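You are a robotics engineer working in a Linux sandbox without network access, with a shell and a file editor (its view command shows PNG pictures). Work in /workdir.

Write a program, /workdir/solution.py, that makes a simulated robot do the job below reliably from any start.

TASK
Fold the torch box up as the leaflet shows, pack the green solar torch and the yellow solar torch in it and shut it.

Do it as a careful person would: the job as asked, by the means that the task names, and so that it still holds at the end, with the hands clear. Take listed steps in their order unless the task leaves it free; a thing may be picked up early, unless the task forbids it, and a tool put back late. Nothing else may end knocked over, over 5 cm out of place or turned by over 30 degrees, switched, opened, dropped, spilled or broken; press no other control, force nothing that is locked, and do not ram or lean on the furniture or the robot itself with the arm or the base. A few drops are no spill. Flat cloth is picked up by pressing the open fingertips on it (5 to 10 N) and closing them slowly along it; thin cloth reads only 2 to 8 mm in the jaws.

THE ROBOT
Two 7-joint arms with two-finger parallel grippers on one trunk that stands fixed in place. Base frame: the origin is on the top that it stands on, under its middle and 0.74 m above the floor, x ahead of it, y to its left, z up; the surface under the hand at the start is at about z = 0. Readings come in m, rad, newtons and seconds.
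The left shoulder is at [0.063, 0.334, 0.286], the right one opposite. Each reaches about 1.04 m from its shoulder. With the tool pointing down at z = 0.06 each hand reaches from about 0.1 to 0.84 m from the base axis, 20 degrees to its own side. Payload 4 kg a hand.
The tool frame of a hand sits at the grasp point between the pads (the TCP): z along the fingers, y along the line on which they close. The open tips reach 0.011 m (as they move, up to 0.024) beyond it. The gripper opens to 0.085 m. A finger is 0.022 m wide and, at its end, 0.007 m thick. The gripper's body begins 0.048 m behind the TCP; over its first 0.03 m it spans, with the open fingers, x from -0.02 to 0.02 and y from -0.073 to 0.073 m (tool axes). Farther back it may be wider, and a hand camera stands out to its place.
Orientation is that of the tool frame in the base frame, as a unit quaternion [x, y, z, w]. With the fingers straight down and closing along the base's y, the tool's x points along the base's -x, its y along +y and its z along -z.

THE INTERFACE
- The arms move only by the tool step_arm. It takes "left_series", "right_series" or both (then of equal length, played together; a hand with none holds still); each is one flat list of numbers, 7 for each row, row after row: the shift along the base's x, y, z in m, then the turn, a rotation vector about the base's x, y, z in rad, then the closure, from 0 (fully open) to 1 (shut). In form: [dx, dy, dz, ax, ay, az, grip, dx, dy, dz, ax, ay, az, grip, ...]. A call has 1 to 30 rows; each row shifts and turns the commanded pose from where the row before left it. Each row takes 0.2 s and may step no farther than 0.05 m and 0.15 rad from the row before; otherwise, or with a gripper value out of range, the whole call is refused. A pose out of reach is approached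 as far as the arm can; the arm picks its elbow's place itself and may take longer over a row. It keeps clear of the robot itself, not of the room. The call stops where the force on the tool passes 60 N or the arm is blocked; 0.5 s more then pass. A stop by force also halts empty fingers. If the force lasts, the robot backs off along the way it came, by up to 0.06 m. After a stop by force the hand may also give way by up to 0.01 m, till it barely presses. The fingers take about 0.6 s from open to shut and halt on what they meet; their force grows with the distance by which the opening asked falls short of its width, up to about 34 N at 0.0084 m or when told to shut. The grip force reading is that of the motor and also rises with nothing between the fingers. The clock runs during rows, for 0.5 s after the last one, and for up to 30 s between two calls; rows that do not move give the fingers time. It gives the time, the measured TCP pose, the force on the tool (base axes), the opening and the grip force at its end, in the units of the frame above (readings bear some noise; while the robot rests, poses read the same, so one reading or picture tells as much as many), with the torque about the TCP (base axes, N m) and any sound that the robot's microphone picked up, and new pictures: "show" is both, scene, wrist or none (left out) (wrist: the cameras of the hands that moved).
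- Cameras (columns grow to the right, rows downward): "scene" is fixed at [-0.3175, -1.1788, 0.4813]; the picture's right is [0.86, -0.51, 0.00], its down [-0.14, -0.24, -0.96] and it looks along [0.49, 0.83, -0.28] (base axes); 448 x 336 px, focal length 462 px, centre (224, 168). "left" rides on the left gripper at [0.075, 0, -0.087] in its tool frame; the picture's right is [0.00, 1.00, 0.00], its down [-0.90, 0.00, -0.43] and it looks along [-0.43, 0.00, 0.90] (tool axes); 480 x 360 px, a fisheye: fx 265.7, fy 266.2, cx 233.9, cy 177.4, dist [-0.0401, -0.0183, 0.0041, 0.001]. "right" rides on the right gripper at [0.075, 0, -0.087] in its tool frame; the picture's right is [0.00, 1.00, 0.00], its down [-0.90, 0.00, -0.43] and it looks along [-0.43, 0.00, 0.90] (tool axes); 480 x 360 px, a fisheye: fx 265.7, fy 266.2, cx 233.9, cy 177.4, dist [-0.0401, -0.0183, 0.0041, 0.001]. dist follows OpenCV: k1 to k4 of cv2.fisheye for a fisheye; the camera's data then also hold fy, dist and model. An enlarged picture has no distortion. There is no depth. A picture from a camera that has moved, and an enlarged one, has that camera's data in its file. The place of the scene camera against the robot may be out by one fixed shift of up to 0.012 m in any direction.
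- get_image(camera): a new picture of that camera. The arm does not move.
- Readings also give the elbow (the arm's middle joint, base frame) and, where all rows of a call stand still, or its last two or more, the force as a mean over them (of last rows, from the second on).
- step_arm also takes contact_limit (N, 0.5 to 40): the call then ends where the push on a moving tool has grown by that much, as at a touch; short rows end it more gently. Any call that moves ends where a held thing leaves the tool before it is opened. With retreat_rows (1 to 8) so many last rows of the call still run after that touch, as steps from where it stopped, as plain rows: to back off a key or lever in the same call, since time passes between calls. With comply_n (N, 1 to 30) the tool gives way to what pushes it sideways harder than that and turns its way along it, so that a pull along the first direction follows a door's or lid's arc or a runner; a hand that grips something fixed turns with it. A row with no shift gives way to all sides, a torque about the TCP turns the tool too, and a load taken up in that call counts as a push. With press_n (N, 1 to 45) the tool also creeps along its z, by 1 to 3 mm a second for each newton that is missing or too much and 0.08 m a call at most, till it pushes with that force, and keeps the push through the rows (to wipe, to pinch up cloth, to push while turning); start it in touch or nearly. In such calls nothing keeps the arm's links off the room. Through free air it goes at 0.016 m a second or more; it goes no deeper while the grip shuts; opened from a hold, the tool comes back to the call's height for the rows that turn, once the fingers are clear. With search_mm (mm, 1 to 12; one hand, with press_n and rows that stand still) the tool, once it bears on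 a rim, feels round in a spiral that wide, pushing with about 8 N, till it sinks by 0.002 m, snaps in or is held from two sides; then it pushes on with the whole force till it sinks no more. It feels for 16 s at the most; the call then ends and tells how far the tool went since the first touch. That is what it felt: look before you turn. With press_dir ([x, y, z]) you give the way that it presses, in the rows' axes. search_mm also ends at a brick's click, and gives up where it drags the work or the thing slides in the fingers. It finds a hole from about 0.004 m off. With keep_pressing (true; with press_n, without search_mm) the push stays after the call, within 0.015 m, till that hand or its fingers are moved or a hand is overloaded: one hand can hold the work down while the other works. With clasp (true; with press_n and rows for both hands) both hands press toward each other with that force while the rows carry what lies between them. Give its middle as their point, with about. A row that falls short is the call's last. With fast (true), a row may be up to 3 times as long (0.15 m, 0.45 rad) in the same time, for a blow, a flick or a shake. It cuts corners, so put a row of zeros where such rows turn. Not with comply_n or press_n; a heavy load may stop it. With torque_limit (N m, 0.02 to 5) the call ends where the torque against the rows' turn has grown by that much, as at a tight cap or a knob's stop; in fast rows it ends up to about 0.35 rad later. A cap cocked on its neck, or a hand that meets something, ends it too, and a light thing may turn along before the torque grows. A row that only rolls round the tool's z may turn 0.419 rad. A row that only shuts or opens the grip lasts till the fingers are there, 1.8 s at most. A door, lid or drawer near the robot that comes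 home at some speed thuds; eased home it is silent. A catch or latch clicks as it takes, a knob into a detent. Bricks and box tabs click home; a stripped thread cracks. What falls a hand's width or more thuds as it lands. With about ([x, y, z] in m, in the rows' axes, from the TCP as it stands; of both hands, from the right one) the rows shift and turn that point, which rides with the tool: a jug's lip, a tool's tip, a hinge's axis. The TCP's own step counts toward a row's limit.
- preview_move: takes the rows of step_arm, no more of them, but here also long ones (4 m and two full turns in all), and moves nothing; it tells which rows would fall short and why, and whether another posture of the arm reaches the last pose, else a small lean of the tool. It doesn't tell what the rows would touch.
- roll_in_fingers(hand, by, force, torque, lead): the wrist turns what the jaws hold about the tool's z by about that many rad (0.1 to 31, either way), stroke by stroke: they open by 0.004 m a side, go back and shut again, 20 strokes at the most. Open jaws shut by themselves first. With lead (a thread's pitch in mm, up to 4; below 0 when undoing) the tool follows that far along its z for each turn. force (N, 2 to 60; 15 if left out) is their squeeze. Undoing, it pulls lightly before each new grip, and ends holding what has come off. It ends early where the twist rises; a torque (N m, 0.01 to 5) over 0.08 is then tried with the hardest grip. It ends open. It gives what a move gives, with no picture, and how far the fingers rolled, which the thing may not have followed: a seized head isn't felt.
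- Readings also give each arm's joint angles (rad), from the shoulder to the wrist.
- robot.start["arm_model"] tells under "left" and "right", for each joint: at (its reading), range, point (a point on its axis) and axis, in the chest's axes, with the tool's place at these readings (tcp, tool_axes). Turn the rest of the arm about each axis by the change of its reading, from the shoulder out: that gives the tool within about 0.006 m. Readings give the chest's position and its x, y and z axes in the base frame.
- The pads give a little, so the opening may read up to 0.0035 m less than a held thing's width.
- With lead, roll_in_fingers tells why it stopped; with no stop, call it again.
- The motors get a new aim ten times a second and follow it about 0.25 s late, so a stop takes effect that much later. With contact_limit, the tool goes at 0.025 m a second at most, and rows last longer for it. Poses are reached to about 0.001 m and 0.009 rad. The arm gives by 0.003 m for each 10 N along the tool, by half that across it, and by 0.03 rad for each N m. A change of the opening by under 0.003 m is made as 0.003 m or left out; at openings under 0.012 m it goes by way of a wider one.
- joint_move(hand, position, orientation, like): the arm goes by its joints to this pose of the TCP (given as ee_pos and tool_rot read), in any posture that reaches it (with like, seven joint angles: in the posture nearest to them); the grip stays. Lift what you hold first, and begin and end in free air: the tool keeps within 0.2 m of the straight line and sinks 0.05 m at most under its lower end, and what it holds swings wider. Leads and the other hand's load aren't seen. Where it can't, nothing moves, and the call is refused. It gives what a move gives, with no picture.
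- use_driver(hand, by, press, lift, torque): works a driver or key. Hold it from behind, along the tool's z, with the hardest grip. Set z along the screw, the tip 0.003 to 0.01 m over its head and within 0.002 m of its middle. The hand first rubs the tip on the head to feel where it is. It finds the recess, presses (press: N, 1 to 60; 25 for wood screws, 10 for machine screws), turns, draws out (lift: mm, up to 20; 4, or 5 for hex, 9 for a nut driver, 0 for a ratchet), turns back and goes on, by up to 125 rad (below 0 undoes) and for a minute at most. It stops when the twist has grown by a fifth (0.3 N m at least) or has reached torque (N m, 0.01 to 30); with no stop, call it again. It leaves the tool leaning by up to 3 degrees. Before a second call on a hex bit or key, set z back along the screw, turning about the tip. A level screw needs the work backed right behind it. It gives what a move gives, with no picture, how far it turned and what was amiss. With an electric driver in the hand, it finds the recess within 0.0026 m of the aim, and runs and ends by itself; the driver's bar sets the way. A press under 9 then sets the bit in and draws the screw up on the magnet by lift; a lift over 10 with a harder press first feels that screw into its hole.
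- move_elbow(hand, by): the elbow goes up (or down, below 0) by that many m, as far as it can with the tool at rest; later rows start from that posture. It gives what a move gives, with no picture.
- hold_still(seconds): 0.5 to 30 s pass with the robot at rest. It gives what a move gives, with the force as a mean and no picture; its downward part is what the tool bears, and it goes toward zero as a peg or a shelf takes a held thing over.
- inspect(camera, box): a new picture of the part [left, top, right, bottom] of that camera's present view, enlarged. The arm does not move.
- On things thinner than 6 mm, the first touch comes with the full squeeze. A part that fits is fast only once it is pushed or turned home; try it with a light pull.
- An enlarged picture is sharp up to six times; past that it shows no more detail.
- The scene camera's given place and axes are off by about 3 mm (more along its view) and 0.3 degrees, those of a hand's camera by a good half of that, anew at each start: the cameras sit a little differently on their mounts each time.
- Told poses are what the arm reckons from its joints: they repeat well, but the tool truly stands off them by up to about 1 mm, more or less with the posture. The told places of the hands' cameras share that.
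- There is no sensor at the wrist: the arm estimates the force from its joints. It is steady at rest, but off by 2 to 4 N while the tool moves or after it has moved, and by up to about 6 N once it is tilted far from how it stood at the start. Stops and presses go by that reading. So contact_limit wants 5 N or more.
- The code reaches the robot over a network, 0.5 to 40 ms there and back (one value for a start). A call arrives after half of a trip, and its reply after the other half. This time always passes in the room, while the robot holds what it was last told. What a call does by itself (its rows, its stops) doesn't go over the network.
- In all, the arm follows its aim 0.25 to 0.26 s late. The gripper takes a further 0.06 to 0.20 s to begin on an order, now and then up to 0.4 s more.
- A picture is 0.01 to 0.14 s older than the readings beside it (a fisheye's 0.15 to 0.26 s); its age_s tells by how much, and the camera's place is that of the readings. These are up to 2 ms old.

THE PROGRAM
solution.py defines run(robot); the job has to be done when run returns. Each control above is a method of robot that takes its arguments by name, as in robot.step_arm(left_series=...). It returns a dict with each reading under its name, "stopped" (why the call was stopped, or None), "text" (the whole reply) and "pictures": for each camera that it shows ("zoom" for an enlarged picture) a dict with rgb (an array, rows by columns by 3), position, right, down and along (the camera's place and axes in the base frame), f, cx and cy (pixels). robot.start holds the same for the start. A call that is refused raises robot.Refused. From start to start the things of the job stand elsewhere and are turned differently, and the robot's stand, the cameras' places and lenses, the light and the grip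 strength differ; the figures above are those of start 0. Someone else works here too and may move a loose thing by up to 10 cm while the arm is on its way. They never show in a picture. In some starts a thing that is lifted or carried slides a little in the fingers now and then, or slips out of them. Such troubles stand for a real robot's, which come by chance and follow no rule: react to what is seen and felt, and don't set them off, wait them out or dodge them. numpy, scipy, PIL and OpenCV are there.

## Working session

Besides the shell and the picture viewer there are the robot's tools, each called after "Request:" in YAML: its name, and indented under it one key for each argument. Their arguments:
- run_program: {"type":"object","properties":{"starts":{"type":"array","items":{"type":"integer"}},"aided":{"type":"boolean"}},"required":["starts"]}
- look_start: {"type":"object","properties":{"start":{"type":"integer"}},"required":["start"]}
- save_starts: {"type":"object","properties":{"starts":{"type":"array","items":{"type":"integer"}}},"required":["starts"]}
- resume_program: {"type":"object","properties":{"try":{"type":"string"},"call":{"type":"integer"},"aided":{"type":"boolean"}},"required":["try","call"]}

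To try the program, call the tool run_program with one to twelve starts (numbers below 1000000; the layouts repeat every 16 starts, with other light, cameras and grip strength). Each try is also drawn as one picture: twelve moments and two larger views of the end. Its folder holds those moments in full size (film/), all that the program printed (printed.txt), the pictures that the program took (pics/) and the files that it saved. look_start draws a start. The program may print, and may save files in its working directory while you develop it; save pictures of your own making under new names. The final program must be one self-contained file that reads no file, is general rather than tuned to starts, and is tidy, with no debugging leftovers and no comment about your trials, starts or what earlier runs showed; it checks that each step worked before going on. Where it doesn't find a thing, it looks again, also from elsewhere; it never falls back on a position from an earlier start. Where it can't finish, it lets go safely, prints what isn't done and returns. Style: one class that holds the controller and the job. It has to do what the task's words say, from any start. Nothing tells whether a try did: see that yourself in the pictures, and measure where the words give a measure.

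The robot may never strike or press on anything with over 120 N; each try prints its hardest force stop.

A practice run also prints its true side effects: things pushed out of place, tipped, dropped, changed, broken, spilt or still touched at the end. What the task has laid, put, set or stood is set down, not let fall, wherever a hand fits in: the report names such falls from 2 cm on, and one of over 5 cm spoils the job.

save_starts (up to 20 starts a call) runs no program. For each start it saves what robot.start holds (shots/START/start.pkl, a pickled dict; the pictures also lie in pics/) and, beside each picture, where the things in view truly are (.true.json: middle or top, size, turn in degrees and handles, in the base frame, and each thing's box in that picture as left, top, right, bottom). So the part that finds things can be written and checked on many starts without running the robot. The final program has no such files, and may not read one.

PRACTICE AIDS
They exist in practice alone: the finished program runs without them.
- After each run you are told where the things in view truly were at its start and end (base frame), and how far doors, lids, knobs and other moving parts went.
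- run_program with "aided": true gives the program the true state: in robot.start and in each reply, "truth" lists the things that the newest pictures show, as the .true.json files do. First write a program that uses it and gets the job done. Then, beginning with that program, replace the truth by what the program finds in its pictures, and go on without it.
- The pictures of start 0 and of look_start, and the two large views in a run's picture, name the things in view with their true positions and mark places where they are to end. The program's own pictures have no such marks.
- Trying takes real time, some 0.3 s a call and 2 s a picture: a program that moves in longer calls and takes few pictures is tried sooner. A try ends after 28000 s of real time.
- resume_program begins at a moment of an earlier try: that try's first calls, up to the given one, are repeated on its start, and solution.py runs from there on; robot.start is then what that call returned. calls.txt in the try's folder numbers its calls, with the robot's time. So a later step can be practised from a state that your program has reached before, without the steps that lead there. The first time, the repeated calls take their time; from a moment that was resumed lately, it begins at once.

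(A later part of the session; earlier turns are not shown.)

View /workdir/runs/003_start0/film.png

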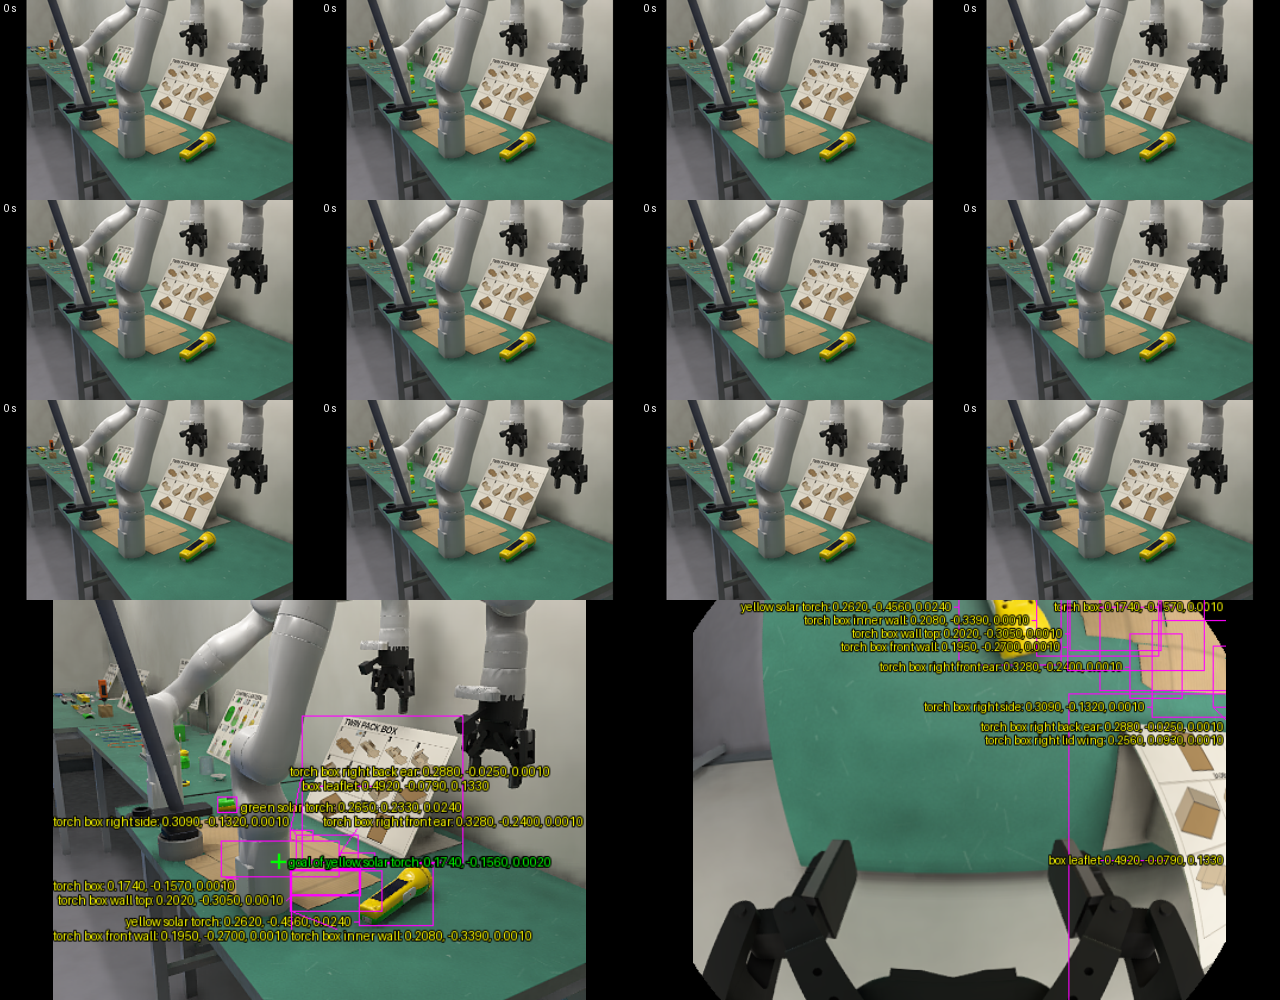

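```bash
cd /workdir; cat > solution.py <<'E'
import numpy as np, cv2
from scipy.spatial.transform import Rotation as R
def run(robot):
    s = robot.start
    r = robot.inspect(camera='scene', box=[95, 100, 375, 310])
    r = robot.inspect(camera='scene', box=[240, 150, 360, 240])
    r = robot.inspect(camera='scene', box=[100, 110, 220, 200])
    # look at leaflet with the left hand
    p0=np.array(s['left_ee_pos']); 
    def mv(p0,p1,rv,n):
        return list(np.tile(np.r_[(np.array(p1)-p0)/n,np.array(rv)/n,0],n))
    r=robot.step_arm(left_series=mv(p0,[0.35,-0.14,0.42],[0,0,0],10))
    print(r['text'])
    r=robot.step_arm(left_series=mv(np.array(r['left_ee_pos']),[0.36,-0.14,0.27],[0,-0.45,0],10),show='both')
    print(r['text'])
    for y in [0,70,140]:
      for x in [60,180,300]:
        robot.inspect(camera='left', box=[x,y,x+130,y+97])
E
```

```text
(no output)
```

Request:
run_program:
  starts: [3]
  aided: true

```text
start 3: the program ran to its end; ended at 5 s after 14 calls; force stops 0; side effects: none; picture: runs/004_start3/film.png
truly, at the start (base frame, m): torch box middle [0.167, -0.128, 0.001], turned 5.0 degrees; green solar torch middle [0.233, 0.312, 0.024], turned -80.0 degrees; torch box inside top [0.167, -0.127, 0.002], turned 5.0 degrees; yellow solar torch middle [0.245, -0.356, 0.024], turned -75.0 degrees; box leaflet middle [0.494, -0.157, 0.133], turned -97.0 degrees; torch box right side middle [0.304, -0.117, 0.001], turned to -0.0 degrees (shut 90.0, open 0.0); torch box right back ear middle [0.295, -0.008, 0.001], turned to 0.0 degrees (shut 90.0, open 0.0); torch box right front ear middle [0.312, -0.226, 0.001], turned to -0.0 degrees (shut 90.0, open 0.0); torch box right lid wing middle [0.275, 0.112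, 0.001], turned to 0.0 degrees (shut 90.0, open 0.0)
truly, at the end (base frame, m): torch box middle [0.167, -0.128, 0.001], turned 5.0 degrees; green solar torch middle [0.233, 0.312, 0.024], turned -80.0 degrees; torch box inside top [0.167, -0.127, 0.002], turned 5.0 degrees; yellow solar torch middle [0.245, -0.356, 0.024], turned -75.0 degrees; box leaflet middle [0.494, -0.157, 0.133], turned -97.0 degrees; torch box right side middle [0.304, -0.117, 0.001], turned to -0.0 degrees (shut 90.0, open 0.0); torch box right front ear middle [0.312, -0.226, 0.001], turned to -0.0 degrees (shut 90.0, open 0.0); torch box right back ear middle [0.295, -0.008, 0.001], turned to 0.0 degrees (shut 90.0, open 0.0); torch box front wall middle [0.176, -0.243, 0.001], turned to -0.0 degrees (shut 90.0, open 0.0); torch box wall top middle [0.179, -0.278, 0.001], turned to -0.0 degrees (shut 90.0, open 0.0); torch box back wall middle [0.158, -0.013, 0.001], turned to -0.0 degrees (shut 90.0, open 0.0); torch box inner wall middle [0.182, -0.313, 0.001], turned to -0.0 degrees (shut 90.0, open 0.0); torch box right lid wing middle [0.275, 0.112, 0.001], turned to 0.0 degrees (shut 90.0, open 0.0); torch box lid middle [0.15, 0.098, 0.001], turned to 0.0 degrees (shut 90.0, open 0.0); torch box left side middle [0.031, -0.139, 0.001], turned to 0.0 degrees (shut 90.0, open 0.0); torch box left front ear middle [0.04, -0.248, 0.001], turned to -0.0 degrees (shut 90.0, open 0.0)
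truly, parts that move: torch box right side turns from 90 (shut) to 0 (open) degrees: -0 at the start, -0 to -0 on the way, -0 at the end; torch box right back ear turns from 90 (shut) to 0 (open) degrees: 0 at the start, 0 to 0 on the way, 0 at the end; torch box right front ear turns from 90 (shut) to 0 (open) degrees: -0 at the start, -0 to -0 on the way, -0 at the end; torch box right lid wing turns from 90 (shut) to 0 (open) degrees: 0 at the start, 0 to 0 on the way, 0 at the end; torch box front wall turns from 90 (shut) to 0 (open) degrees: -0 at the start, -0 to -0 on the way, -0 at the end; torch box wall top turns from 90 (shut) to 0 (open) degrees: -0 at the start, -0 to -0 on the way, -0 at the end; torch box back wall turns from 90 (shut) to 0 (open) degrees: -0 at the start, -0 to -0 on the way, -0 at the end; torch box inner wall turns from 90 (shut) to 0 (open) degrees: -0 at the start, -0 to -0 on the way, -0 at the end
time: 2.6
left_ee_pos: [0.35, -0.14, 0.4193]
left_tool_rot: [-0.001, 1.0, 0.0, 0.001]
left_ft_force: [-0.7, 0.9, -0.5]
left_ft_torque: [-0.11, -0.17, -0.01]
left_grip_width: 0.0853
left_grasp_force: 0.0
left_joint angles: [0.955, 0.67, -0.211, 0.546, 0.143, 1.934, 2.068]
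left_elbow: [0.2152, 0.121, 0.6159]
right_ee_pos: [0.4744, -0.5092, 0.3165]
right_tool_rot: [-0.002, 1.0, -0.001, -0.001]
right_ft_force: [0.3, 0.9, -0.4]
right_ft_torque: [-0.16, 0.05, 0.01]
right_grip_width: 0.0853
right_grasp_force: 0.2
right_joint angles: [0.077, 0.393, 0.733, 1.422, -0.26, 1.426, -2.482]
right_elbow: [0.225, -0.324, 0.673]
left joints allow a turn about the tool's z of: [1.047, -5.411]
chest position: [0.0001, -0.0001, 0.286]
chest axes: [[1.0, 0.0, 0.0], [0.0, 1.0, 0.0], [0.0, 0.0, 1.0]]
time: 5.1
left_ee_pos: [0.3604, -0.1406, 0.2711]
left_tool_rot: [-0.002, 0.975, -0.001, 0.223]
left_ft_force: [-2.7, -2.0, -0.1]
left_ft_torque: [0.27, -0.42, 0.1]
left_grip_width: 0.0853
left_grasp_force: 0.0
left_joint angles: [1.182, 0.504, -0.079, 1.407, 0.517, 1.133, 1.689]
left_elbow: [0.142, 0.1439, 0.6538]
right_ee_pos: [0.4744, -0.5092, 0.3165]
right_tool_rot: [-0.002, 1.0, 0.0, -0.001]
right_ft_force: [0.2, 0.9, -0.4]
right_ft_torque: [-0.13, 0.04, 0.0]
right_grip_width: 0.0853
right_grasp_force: 0.0
right_joint angles: [0.077, 0.393, 0.733, 1.422, -0.26, 1.426, -2.482]
right_elbow: [0.225, -0.324, 0.673]
left joints allow a turn about the tool's z of: [1.571, -5.411]
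chest position: [0.0001, -0.0001, 0.286]
chest axes: [[1.0, 0.0, 0.0], [0.0, 1.0, 0.0], [0.0, 0.0, 1.0]]
```

```bash
cd /workdir; ls runs/004_start3/pics; cat > mont.py <<'E'
import sys, cv2, numpy as np
# usage: mont.py out cols scale files...
out=sys.argv[1]; cols=int(sys.argv[2]); sc=float(sys.argv[3]); fs=sys.argv[4:]
ims=[]
for f in fs:
    im=cv2.imread(f); im=cv2.resize(im,(int(480*sc),int(360*sc)),interpolation=cv2.INTER_CUBIC if sc>1 else cv2.INTER_AREA)
    cv2.putText(im,f.split('/')[-1][:-4],(4,14),0,0.45,(0,0,255),1)
    ims.append(im)
while len(ims)%cols: ims.append(np.zeros_like(ims[0]))
cv2.imwrite(out,np.vstack([np.hstack(ims[i:i+cols]) for i in range(0,len(ims),cols)]))
E
python3 mont.py a.png 2 1.6 runs/004_start3/pics/00[1-3]_zoom.png runs/004_start3/pics/00[45]_left.png; python3 mont.py b.png 3 1.1 $(ls runs/004_start3/pics/*zoom.png | tail -9 | tac)
```

```text
000_left.json
000_left.png
000_right.json
000_right.png
000_scene.json
000_scene.png
001_zoom.json
001_zoom.png
002_zoom.json
002_zoom.png
003_zoom.json
003_zoom.png
005_left.json
005_left.png
005_scene.json
005_scene.png
006_zoom.json
006_zoom.png
007_zoom.json
007_zoom.png
008_zoom.json
008_zoom.png
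009_zoom.json
009_zoom.png
010_zoom.json
010_zoom.png
011_zoom.json
011_zoom.png
012_zoom.json
012_zoom.png
013_zoom.json
013_zoom.png
014_zoom.json
014_zoom.png
```

View /workdir/a.png

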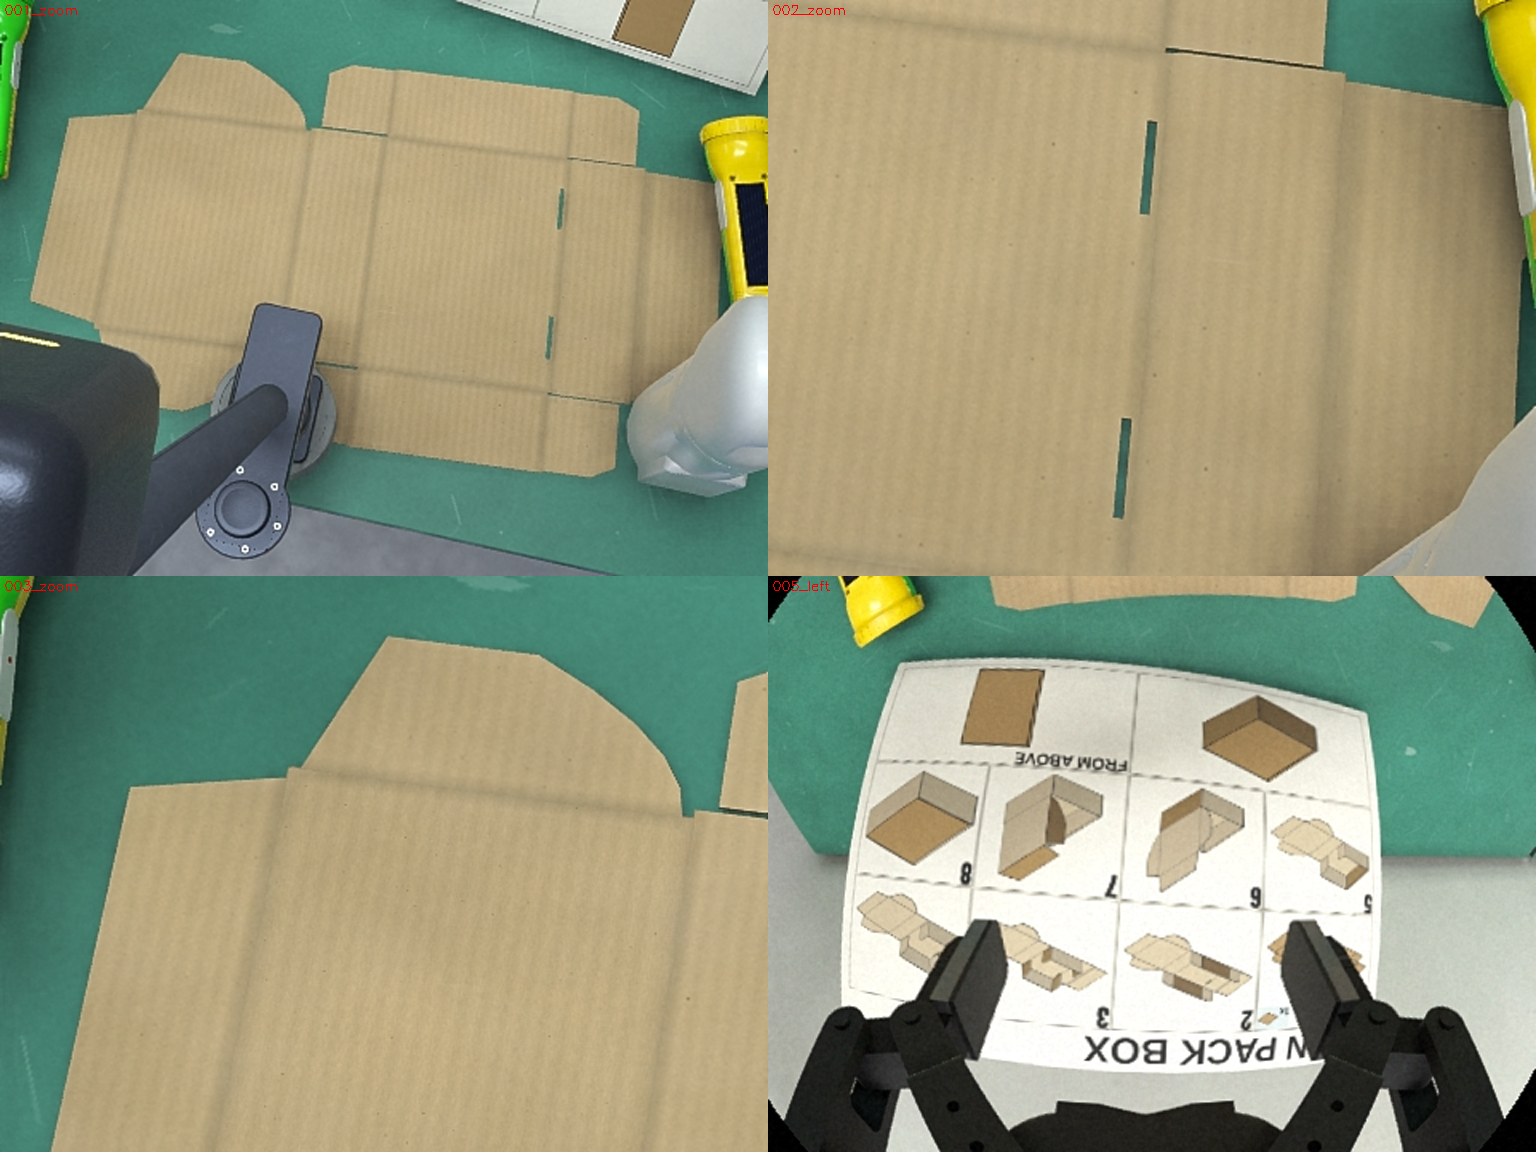

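```bash
cd /workdir; cat > solution.py <<'E'
import numpy as np, cv2
from scipy.spatial.transform import Rotation as R
def run(robot):
    s = robot.start
    p0=np.array(s['left_ee_pos']); 
    def mv(p0,p1,rv,n):
        return list(np.tile(np.r_[(np.array(p1)-p0)/n,np.array(rv)/n,0],n))
    r=robot.step_arm(left_series=mv(p0,[0.35,-0.14,0.42],[0,0,0],10))
    r=robot.step_arm(left_series=mv(np.array(r['left_ee_pos']),[0.33,-0.14,0.32],[0,-0.75,0],10),show='both')
    print(r['text'])
    c=r['pictures']['left']
    # leaflet plane points
    yaw=np.radians(-97); ux=np.array([np.cos(yaw),np.sin(yaw),0]); uy=np.array([-np.sin(yaw),np.cos(yaw),0])
    cen=np.array([0.494,-0.157,0.133])
    def proj(P):
        d=P-c['position']; v=np.array([d@c['right'],d@c['down'],d@c['along']])
        rr=np.hypot(v[0],v[1]); th=np.arctan2(rr,v[2]); k=c['dist']
        td=th*(1+k[0]*th**2+k[1]*th**4+k[2]*th**6+k[3]*th**8)
        return c['cx']+c['f']*td*v[0]/rr, c['cy']+c['fy']*td*v[1]/rr
    for h in [0.205,0.125]:
        for a in [-0.15,-0.05,0.05,0.15]:
            P=cen+a*ux+uy*(h-0.133)*0.5+np.array([0,0,h-0.133])-0.02*uy
            u,v=proj(P); print(u,v)
            robot.inspect(camera='left', box=[int(u-62),int(v-46),int(u+62),int(v+47)])
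E
```

```text
(no output)
```

Request:
run_program:
  starts: [3]

```text
start 3: the program ran to its end; ended at 5 s after 10 calls; force stops 0; side effects: none; picture: runs/005_start3/film.png
truly, at the start (base frame, m): torch box middle [0.167, -0.128, 0.001], turned 5.0 degrees; green solar torch middle [0.233, 0.312, 0.024], turned -80.0 degrees; torch box inside top [0.167, -0.127, 0.002], turned 5.0 degrees; yellow solar torch middle [0.245, -0.356, 0.024], turned -75.0 degrees; box leaflet middle [0.494, -0.157, 0.133], turned -97.0 degrees; torch box right side middle [0.304, -0.117, 0.001], turned to -0.0 degrees (shut 90.0, open 0.0); torch box right back ear middle [0.295, -0.008, 0.001], turned to 0.0 degrees (shut 90.0, open 0.0); torch box right front ear middle [0.312, -0.226, 0.001], turned to -0.0 degrees (shut 90.0, open 0.0); torch box right lid wing middle [0.275, 0.112, 0.001], turned to 0.0 degrees (shut 90.0, open 0.0)
truly, at the end (base frame, m): torch box middle [0.167, -0.128, 0.001], turned 5.0 degrees; green solar torch middle [0.233, 0.312, 0.024], turned -80.0 degrees; torch box inside top [0.167, -0.127, 0.002], turned 5.0 degrees; yellow solar torch middle [0.245, -0.356, 0.024], turned -75.0 degrees; box leaflet middle [0.494, -0.157, 0.133], turned -97.0 degrees; torch box right side middle [0.304, -0.117, 0.001], turned to -0.0 degrees (shut 90.0, open 0.0); torch box right front ear middle [0.312, -0.226, 0.001], turned to -0.0 degrees (shut 90.0, open 0.0); torch box right back ear middle [0.295, -0.008, 0.001], turned to 0.0 degrees (shut 90.0, open 0.0); torch box front wall middle [0.176, -0.243, 0.001], turned to -0.0 degrees (shut 90.0, open 0.0); torch box wall top middle [0.179, -0.278, 0.001],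 turned to -0.0 degrees (shut 90.0, open 0.0); torch box back wall middle [0.158, -0.013, 0.001], turned to -0.0 degrees (shut 90.0, open 0.0); torch box inner wall middle [0.182, -0.313, 0.001], turned to -0.0 degrees (shut 90.0, open 0.0); torch box right lid wing middle [0.275, 0.112, 0.001], turned to 0.0 degrees (shut 90.0, open 0.0); torch box left side middle [0.031, -0.139, 0.001], turned to 0.0 degrees (shut 90.0, open 0.0); torch box lid middle [0.15, 0.098, 0.001], turned to 0.0 degrees (shut 90.0, open 0.0); torch box left front ear middle [0.04, -0.248, 0.001], turned to -0.0 degrees (shut 90.0, open 0.0)
truly, parts that move: torch box right side turns from 90 (shut) to 0 (open) degrees: -0 at the start, -0 to -0 on the way, -0 at the end; torch box right back ear turns from 90 (shut) to 0 (open) degrees: 0 at the start, 0 to 0 on the way, 0 at the end; torch box right front ear turns from 90 (shut) to 0 (open) degrees: -0 at the start, -0 to -0 on the way, -0 at the end; torch box right lid wing turns from 90 (shut) to 0 (open) degrees: 0 at the start, 0 to 0 on the way, 0 at the end; torch box front wall turns from 90 (shut) to 0 (open) degrees: -0 at the start, -0 to -0 on the way, -0 at the end; torch box wall top turns from 90 (shut) to 0 (open) degrees: -0 at the start, -0 to -0 on the way, -0 at the end; torch box back wall turns from 90 (shut) to 0 (open) degrees: -0 at the start, -0 to -0 on the way, -0 at the end; torch box inner wall turns from 90 (shut) to 0 (open) degrees: -0 at the start, -0 to -0 on the way, -0 at the end
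time: 5.1
left_ee_pos: [0.33, -0.1404, 0.3211]
left_tool_rot: [-0.002, 0.931, -0.001, 0.366]
left_ft_force: [-3.0, -3.4, -0.1]
left_ft_torque: [0.43, -0.41, 0.36]
left_grip_width: 0.0853
left_grasp_force: 0.0
left_joint angles: [1.428, 0.45, -0.023, 1.503, 0.815, 1.216, 1.382]
left_elbow: [0.091, 0.1499, 0.6648]
right_ee_pos: [0.4744, -0.5092, 0.3165]
right_tool_rot: [-0.002, 1.0, 0.0, -0.001]
right_ft_force: [0.3, 0.8, -0.3]
right_ft_torque: [-0.12, 0.06, 0.0]
right_grip_width: 0.0853
right_grasp_force: 0.0
right_joint angles: [0.077, 0.393, 0.733, 1.422, -0.26, 1.428, -2.482]
right_elbow: [0.225, -0.324, 0.673]
left joints allow a turn about the tool's z of: [1.745, -5.061]
chest position: [0.0001, -0.0001, 0.286]
chest axes: [[1.0, 0.0, 0.0], [0.0, 1.0, 0.0], [0.0, 0.0, 1.0]]
330.3547898751382 174.59278597525076
258.48322347049896 170.38237103838168
177.04734832740388 166.1753031205911
101.47981629697043 162.82623611772448
333.3706365375094 108.87150990056433
262.42076815688273 99.1746364994139
182.0130261680329 93.50941344356303
106.95326509280522 93.4399578579437
```

```bash
cd /workdir; d=$(ls -d runs/* | tail -1); python3 - <<E
import cv2,glob,numpy as np
fs=sorted(glob.glob('$d/pics/*zoom.png'))
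ims=[cv2.rotate(cv2.imread(f),cv2.ROTATE_180) for f in fs]
cv2.imwrite('a.png',np.vstack([np.hstack(ims[:4]),np.hstack(ims[4:8])]))
E
```

```text
(no output)
```

View /workdir/a.png

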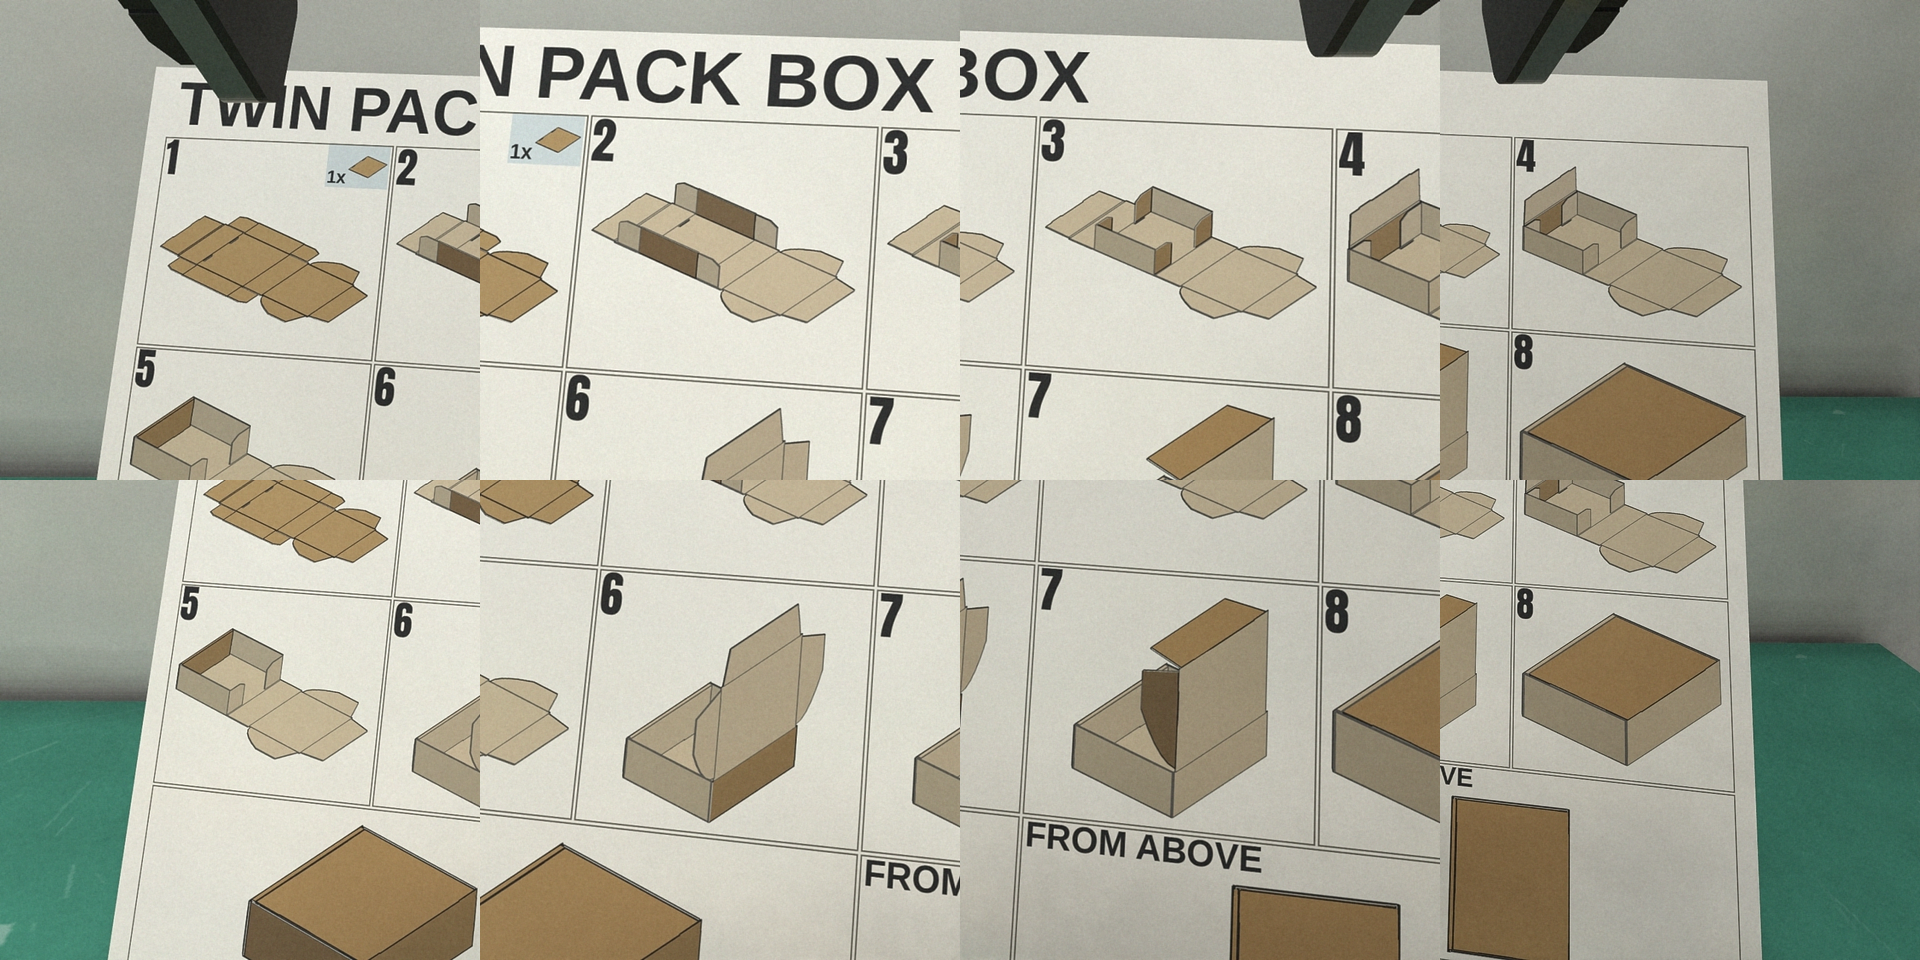

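```bash
cd /workdir; cat > topdown.py <<'E'
import pickle, numpy as np, cv2, json
def project(c,P):
    d=P-c['position']; x=d@c['right']; y=d@c['down']; z=d@c['along']
    if c.get('model')=='fisheye':
        r=np.hypot(x,y)+1e-12; th=np.arctan2(r,z); k=c['dist']
        td=th*(1+k[0]*th**2+k[1]*th**4+k[2]*th**6+k[3]*th**8)
        u=c['cx']+c['f']*td*x/r; v=c['cy']+c['fy']*td*y/r
        bad=th>1.1
    else:
        u=c['cx']+c['f']*x/z; v=c['cy']+c['f']*y/z; bad=z<=0.01
    return np.where(bad,-1e4,u),np.where(bad,-1e4,v)
if __name__=='__main__':
  res=0.003
  xs=np.arange(0.7,-0.5,-res); ys=np.arange(0.8,-0.8,-res)
  X,Y=np.meshgrid(xs,ys,indexing='ij'); P=np.stack([X,Y,0*X],-1)
  ims=[]
  for i in range(16):
    s=pickle.load(open(f'shots/{i}/start.pkl','rb'))
    c=s['pictures']['scene']; u,v=project(c,P)
    im=cv2.remap(c['rgb'][:,:,::-1],u.astype('f4'),v.astype('f4'),cv2.INTER_LINEAR)
    px=lambda x,y:(int((0.8-y)/res),int((0.7-x)/res))
    for x in np.arange(-0.4,0.7,0.2):
        cv2.line(im,px(x,0.8),px(x,0.76),(255,255,255),1); cv2.putText(im,'%.1f'%x,px(x,0.75),0,0.35,(255,255,255))
    for p in [(0,0),(0.06,0.33),(0.06,-0.33)]: cv2.circle(im,px(*p),int(0.047/res),(0,0,255),1)
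    cv2.putText(im,str(i),(480,25),0,0.8,(0,0,255),2)
    ims.append(im)
  cv2.imwrite('a.png',np.vstack([np.hstack(ims[r*4:r*4+4]) for r in range(4)]))
E
python3 topdown.py
```

```text
(no output)
```

View /workdir/a.png

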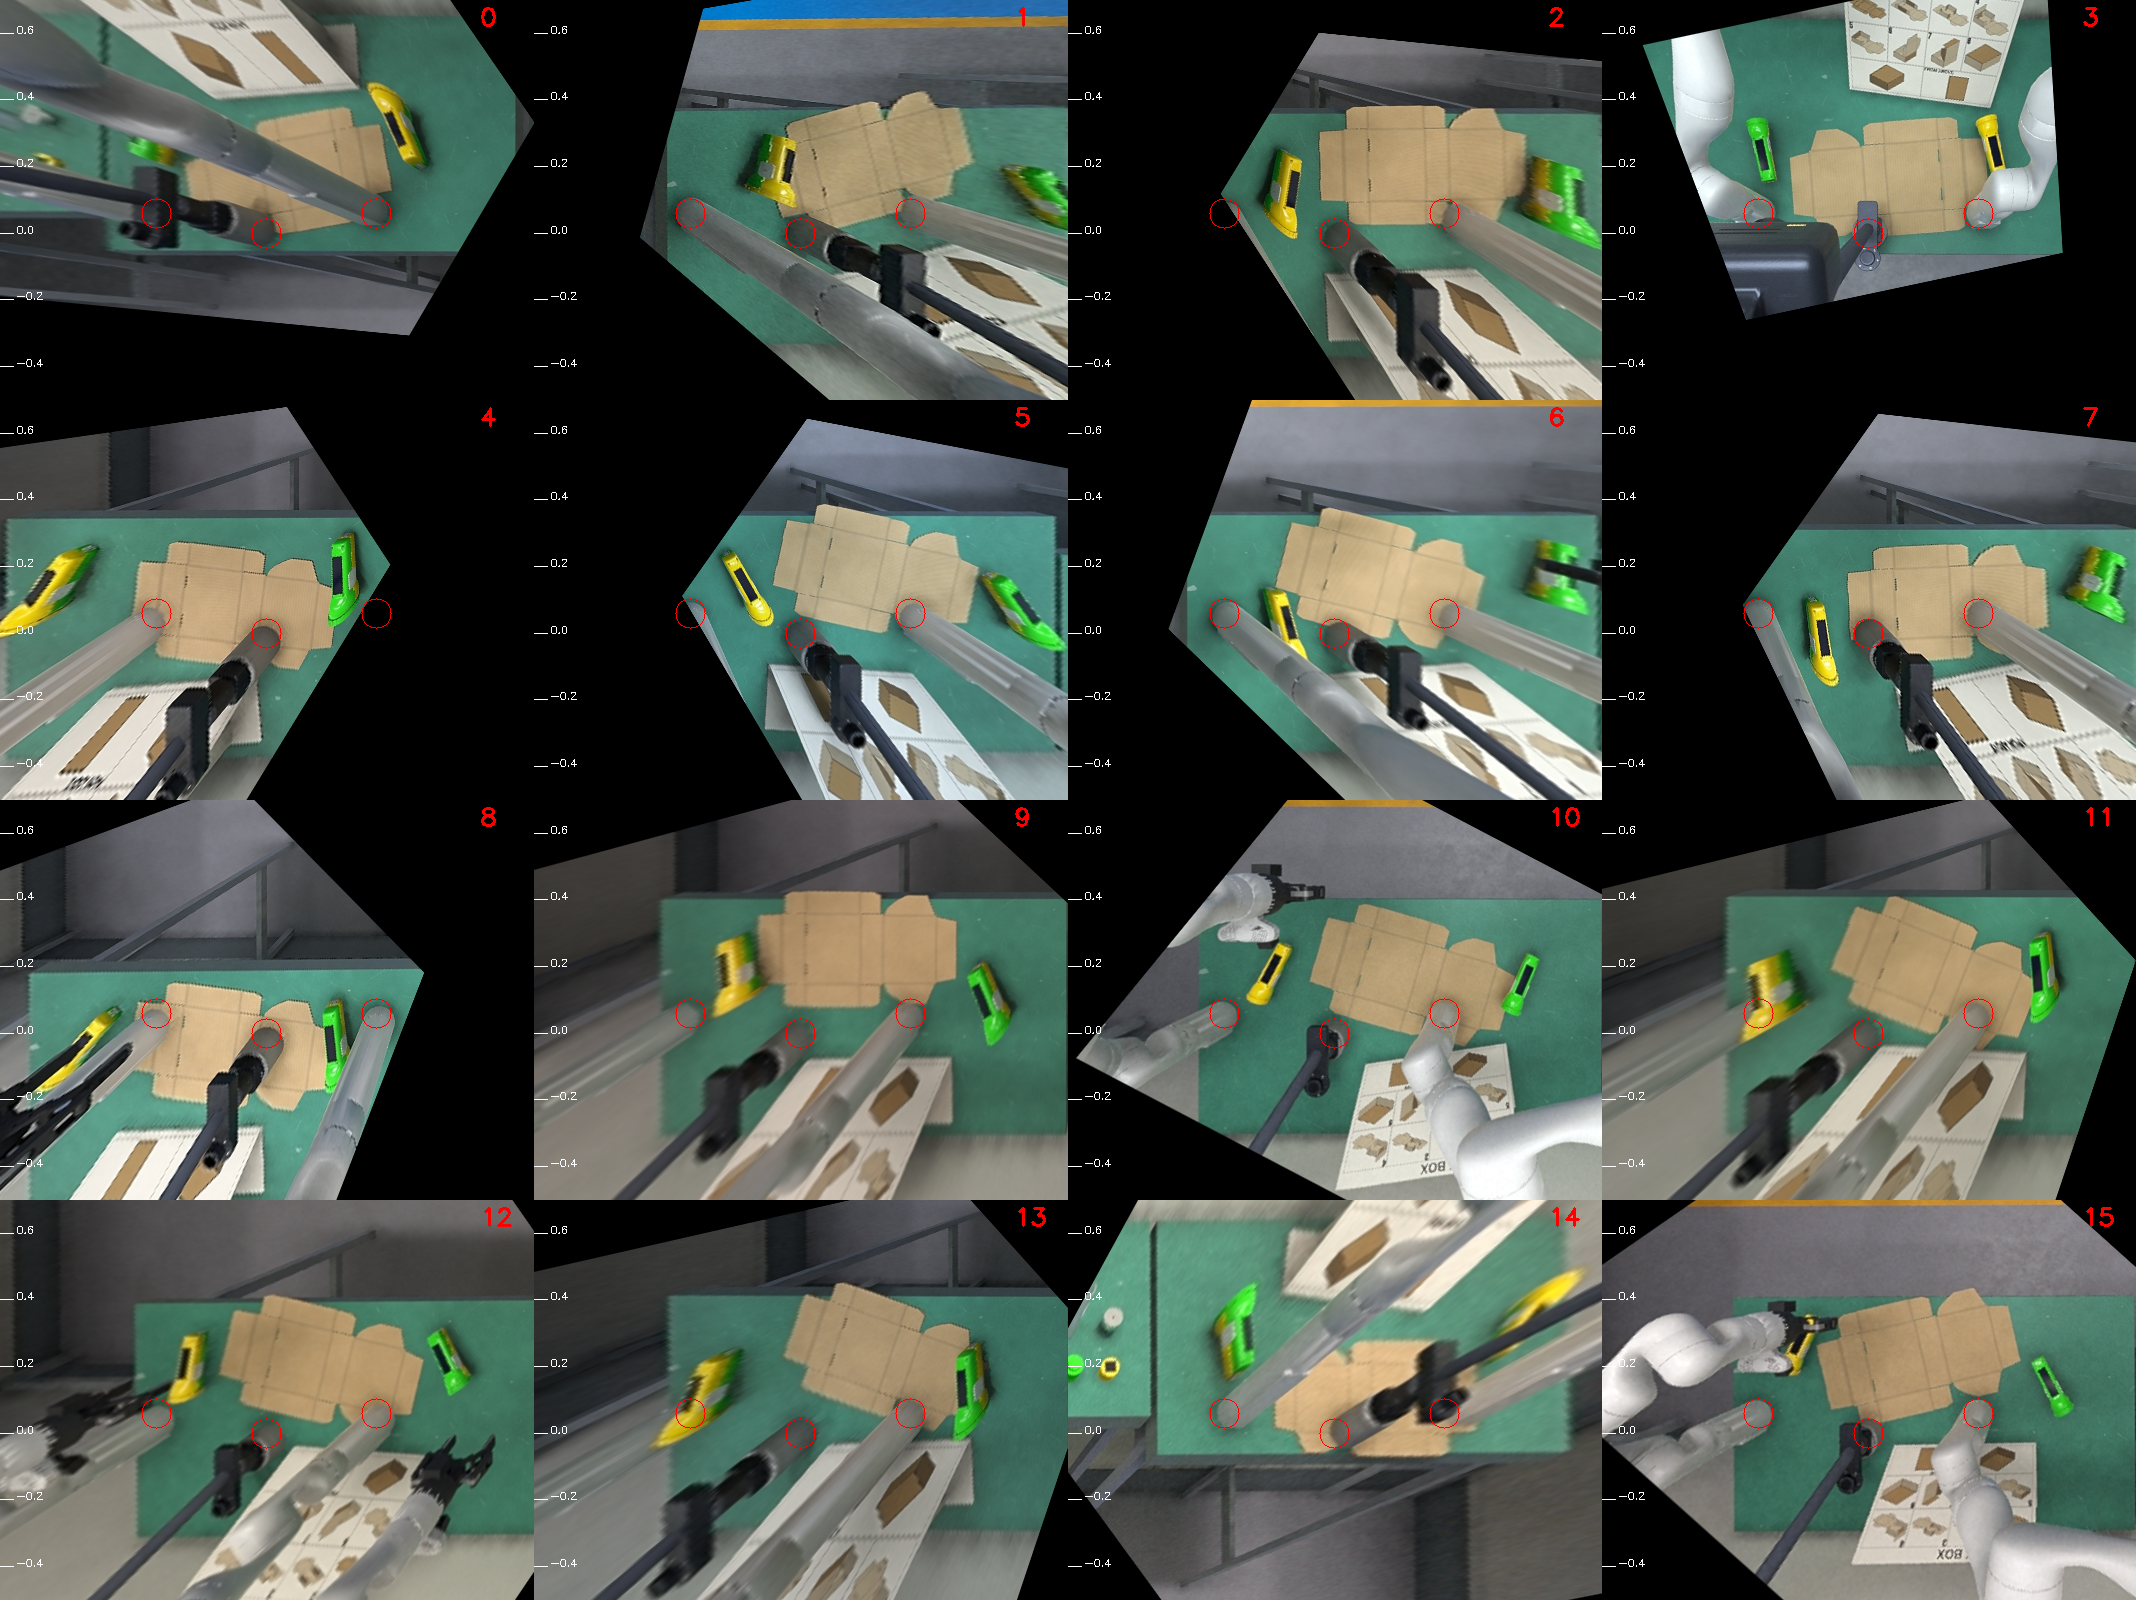

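```bash
cd /workdir; python3 - <<'E'
import json,numpy as np,collections
acc=collections.defaultdict(list)
for i in range(16):
  th={}
  for c in ['scene','left','right']:
    for t in json.load(open(f'/workdir/shots/{i}/pics/000_{c}.true.json'))['things']:
        th[t['name']]=t
  b=th['torch box']; c=np.array(b['centre'][:2])
  # refine yaw from far parts
  yaw=np.radians(b['yaw'])
  for n in ['torch box lid flap','torch box inner wall']:
      if n in th:
          d=np.array(th[n]['handles'][0][:2])-c
          if n.endswith('wall'): d=-d
          yaw=np.arctan2(d[1],d[0])-np.pi/2; break
  Rm=np.array([[np.cos(yaw),np.sin(yaw)],[-np.sin(yaw),np.cos(yaw)]])
  for n,t in th.items():
      if 'pivot' in t:
          acc[n].append(np.r_[Rm@(np.array(t['pivot'][:2])-c),Rm@(np.array(t['centre'][:2])-c),Rm@(np.array(t['handles'][0][:2])-c) if 'handles' in t else [0,0]])
for n,v in acc.items():
    v=np.array(v)*1000; print(f'{n:28s}',len(v),np.round(v.mean(0),1),np.round(v.std(0),1))
E
```

```text
torch box inner wall         11 [-1.000e-01 -1.530e+02 -1.000e-01 -1.855e+02 -1.000e-01 -2.102e+02] [0.4 0.3 0.4 0.4 0.3 0.2]
torch box right front ear    7 [ 136.8  -80.2  136.1 -109.5  131.9 -132. ] [0.2 0.6 0.3 0.7 0.4 0.4]
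torch box right side         8 [103.7  -0.2 136.9  -0.3   0.    0. ] [0.5 0.6 0.5 0.5 0.  0. ]
torch box wall top           12 [-1.000e-01 -1.480e+02 -1.000e-01 -1.506e+02  0.000e+00  0.000e+00] [0.4 0.3 0.5 0.3 0.  0. ]
torch box right back ear     4 [137.7  78.9 136.9 108.5 132.7 131. ] [0.7 0.5 0.7 0.5 0.8 0.2]
torch box front wall         12 [ 1.000e-01 -8.210e+01  1.000e-01 -1.153e+02  0.000e+00  0.000e+00] [0.5 0.3 0.4 0.4 0.  0. ]
torch box right lid wing     4 [100.6 226.5 126.7 230.4 151.8 247.4] [1.  0.5 1.1 0.6 0.9 0.6]
torch box left side          13 [-1.035e+02  1.000e-01 -1.367e+02  2.000e-01  0.000e+00  0.000e+00] [0.4 0.4 0.5 0.4 0.  0. ]
torch box left front ear     13 [-137.1  -79.5 -136.3 -109.1 -123.5 -131.5] [0.4 0.4 0.4 0.4 0.4 0.4]
torch box left back ear      12 [-137.    79.8 -136.2  109.1 -123.3  131.8] [0.4 0.3 0.4 0.3 0.5 0.3]
torch box lid flap           7 [1.000e-01 3.049e+02 2.000e-01 3.341e+02 0.000e+00 3.560e+02] [0.3 0.3 0.4 0.5 0.  0.5]
torch box left lid wing      8 [ -99.7  227.2 -125.5  231.  -150.8  247.7] [0.6 0.3 0.7 0.3 0.5 0.4]
torch box back wall          8 [1.000e-01 8.230e+01 3.000e-01 1.152e+02 0.000e+00 0.000e+00] [0.5 0.5 0.4 0.5 0.  0. ]
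torch box lid                4 [  0.6 147.9   0.4 226.4   0.    0. ] [0.5 0.2 0.7 0.5 0.  0. ]
```

```bash
mkdir -p /workdir/dev; cd /workdir/dev; cat > lib.py <<'E'
import numpy as np, cv2, pickle
from scipy.spatial.transform import Rotation as Rot
np.set_printoptions(precision=4, suppress=True, linewidth=200)
HANDS = ('left', 'right')
def unit(v):
    v = np.asarray(v, float); return v / np.linalg.norm(v)
def rot(axis, deg):
    return Rot.from_rotvec(unit(axis) * np.radians(deg)).as_matrix()
def frame(z, x):
    z = unit(z); x = np.asarray(x, float); x = unit(x - z * (x @ z))
    return np.column_stack([x, np.cross(z, x), z])
def down(yaw=0):
    return rot([0, 0, 1], yaw) @ np.diag([-1., 1, -1])
def project(c, P):
    d = P - c['position']; x = d @ c['right']; y = d @ c['down']; z = d @ c['along']
    if c.get('model') == 'fisheye':
        r = np.hypot(x, y) + 1e-12; th = np.arctan2(r, z); k = c['dist']
        td = th * (1 + k[0] * th**2 + k[1] * th**4 + k[2] * th**6 + k[3] * th**8)
        u = c['cx'] + c['f'] * td * x / r; v = c['cy'] + c['fy'] * td * y / r; bad = th > 1.1
    else:
        u = c['cx'] + c['f'] * x / z; v = c['cy'] + c['f'] * y / z; bad = z <= 0.01
    return np.where(bad, -1e4, u), np.where(bad, -1e4, v)
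class Dev:
    def __init__(self, robot):
        self.robot = robot; self.r = robot.start; self.truth = {}; self.n = 0
        self.cmd = {}; self.grip = {}
        for h in HANDS:
            self.sync(h); self.grip[h] = 0.0 if self.r[h + '_grip_width'] > 0.08 else 1.0
        self.note(self.r)
    def note(self, r):
        self.n += 1
        if 'left_ee_pos' in r: self.r = r
        for t in r.get('truth') or []: self.truth[t['name'].replace('torch box ', '')] = t
        return r
    def pose(self, h):
        return np.array(self.r[h + '_ee_pos']), Rot.from_quat(self.r[h + '_tool_rot']).as_matrix()
    def sync(self, h): self.cmd[h] = self.pose(h)
    def F(self, h): return np.array(self.r[h + '_ft_force'])
    def path(self, keys, step=0.04, turn=0.14, hold=0, **kw):
        """keys: list of {hand: (pos, R, grip)}; None keeps."""
        hands = [h for h in HANDS if any(h in k for k in keys)]
        rows = {h: [] for h in hands}; cur = {h: (*self.cmd[h], self.grip[h]) for h in hands}
        for k in keys:
            n = 1; d = {}
            for h in hands:
                p0, R0, g0 = cur[h]; t = list(k.get(h, ())) + [None] * 3
                p1 = p0 if t[0] is None else np.array(t[0], float); R1 = R0 if t[1] is None else t[1]; g1 = g0 if t[2] is None else t[2]
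                rv = Rot.from_matrix(R1 @ R0.T).as_rotvec(); d[h] = (p1 - p0, rv, g0, g1); cur[h] = (p1, R1, g1)
                n = max(n, int(np.ceil(np.linalg.norm(p1 - p0) / k.get('step', step) - 1e-6)), int(np.ceil(np.linalg.norm(rv) / k.get('turn', turn) - 1e-6)), k.get('rows', 1))
            for h in hands:
                dp, rv, g0, g1 = d[h]
                rows[h] += [[*(dp / n), *(rv / n), g0 + (g1 - g0) * (i + 1) / n] for i in range(n)]
        for h in hands: rows[h] += [[0] * 6 + [cur[h][2]]] * hold
        N = len(rows[hands[0]]); show = kw.pop('show', None)
        for i in range(0, N, 30):
            a = {h + '_series': [float(x) for row in rows[h][i:i + 30] for x in row] for h in hands}
            if show and i + 30 >= N: a['show'] = show
            r = self.note(self.robot.step_arm(**a, **kw))
            if r['stopped']:
                print('  STOP', r['stopped'])
                for h in hands: self.sync(h); self.grip[h] = rows[h][min(i + 29, N - 1)][6]
                return r
        for h in hands:
            self.cmd[h] = cur[h][:2]; self.grip[h] = cur[h][2]
            if 'press_n' in kw or 'comply_n' in kw: self.sync(h)
            e = np.linalg.norm(self.pose(h)[0] - self.cmd[h][0])
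            if e > 0.004: print('  OFF', h, self.pose(h)[0] - self.cmd[h][0], [l for l in r['text'].split('\n') if not l.startswith(('left_', 'right_', 'chest', 'time'))])
        return r
    def go(self, h, p=None, R=None, g=None, **kw): return self.path([{h: (p, R, g)}], **kw)
    def by(self, h, d, **kw): return self.go(h, self.cmd[h][0] + np.array(d), **kw)
    def pic(self, cam): return self.note(self.robot.get_image(camera=cam))['pictures'][cam]
    def zoom(self, cam, box): return self.note(self.robot.inspect(camera=cam, box=[int(b) for b in box]))['pictures']['zoom']
    def say(self, tag, h=None):
        print(tag, 't=%.1f' % self.r['time'], *[f"| {k[0]} p={self.pose(k)[0]} F={self.F(k)} w={self.r[k+'_grip_width']}" for k in ([h] if h else HANDS)])
    def angles(self):
        b = self.truth.get('torch box')
        print('   box', b and (b['centre'], b['yaw'], b['tilt']), {n: t['now'] for n, t in self.truth.items() if 'now' in t and abs(t['now']) > 0.4})
    def boxframe(self):
        b = self.truth['torch box']; return np.array([*b['centre'][:2], 0.]), rot([0, 0, 1], b['yaw'])
E
cat > ../mk.sh <<'E'
#!/bin/bash
cat /workdir/dev/lib.py "$@" > /workdir/solution.py
E
chmod +x ../mk.sh
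cat > e1.py <<'E'
def run(robot):
    d = Dev(robot); c, B = d.boxframe()
    pics=[]
    d.path([{'left': ([0.4, 0.3, 0.3], down(0), 1), 'right': ([0.38, -0.6, 0.3], down(0), 1)}])
    for h, y in [('right', -0.38), ('right', -0.2), ('right',-0.03)]:
        d.go(h, [0.33, y, 0.2], rot([0,1,0],25) @ down(0)); d.say('look', h)
        cam = d.pic(h); pics.append(cam)
        for bx in [(90,40),(240,40),(90,130),(240,130)]:
            pics.append(d.zoom(h, [bx[0], bx[1], bx[0]+160, bx[1]+120]))
    pickle.dump((pics,d.truth), open('ortho.pkl', 'wb'))
    d.go('right', [0.3,-0.11,0.06], down(0)); d.say('above','right')
    r=d.go('right', [0.3,-0.11,0.015], step=0.003, contact_limit=5); d.say('touch','right'); print(r['text'])
    d.by('right',[0,0,0.0],hold=3); d.say('rest','right')
    for i in range(4):
        d.by('right',[0,0,-0.001],hold=3); d.say('press','right')
    d.by('right',[0,-0.04,0],step=0.005,hold=3,show='both'); d.say('drag','right'); d.angles()
    d.by('right',[-0.1,0,0],step=0.01,hold=3,show='both'); d.say('drag','right'); d.angles()
    d.go('right',None,rot([0,0,1],20)@d.cmd['right'][1],turn=0.05,hold=3,show='both'); d.say('turn','right'); d.angles()
    d.by('right',[0,0,0.05],hold=3); d.say('up','right')
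E
../mk.sh e1.py
```

```text
(no output)
```

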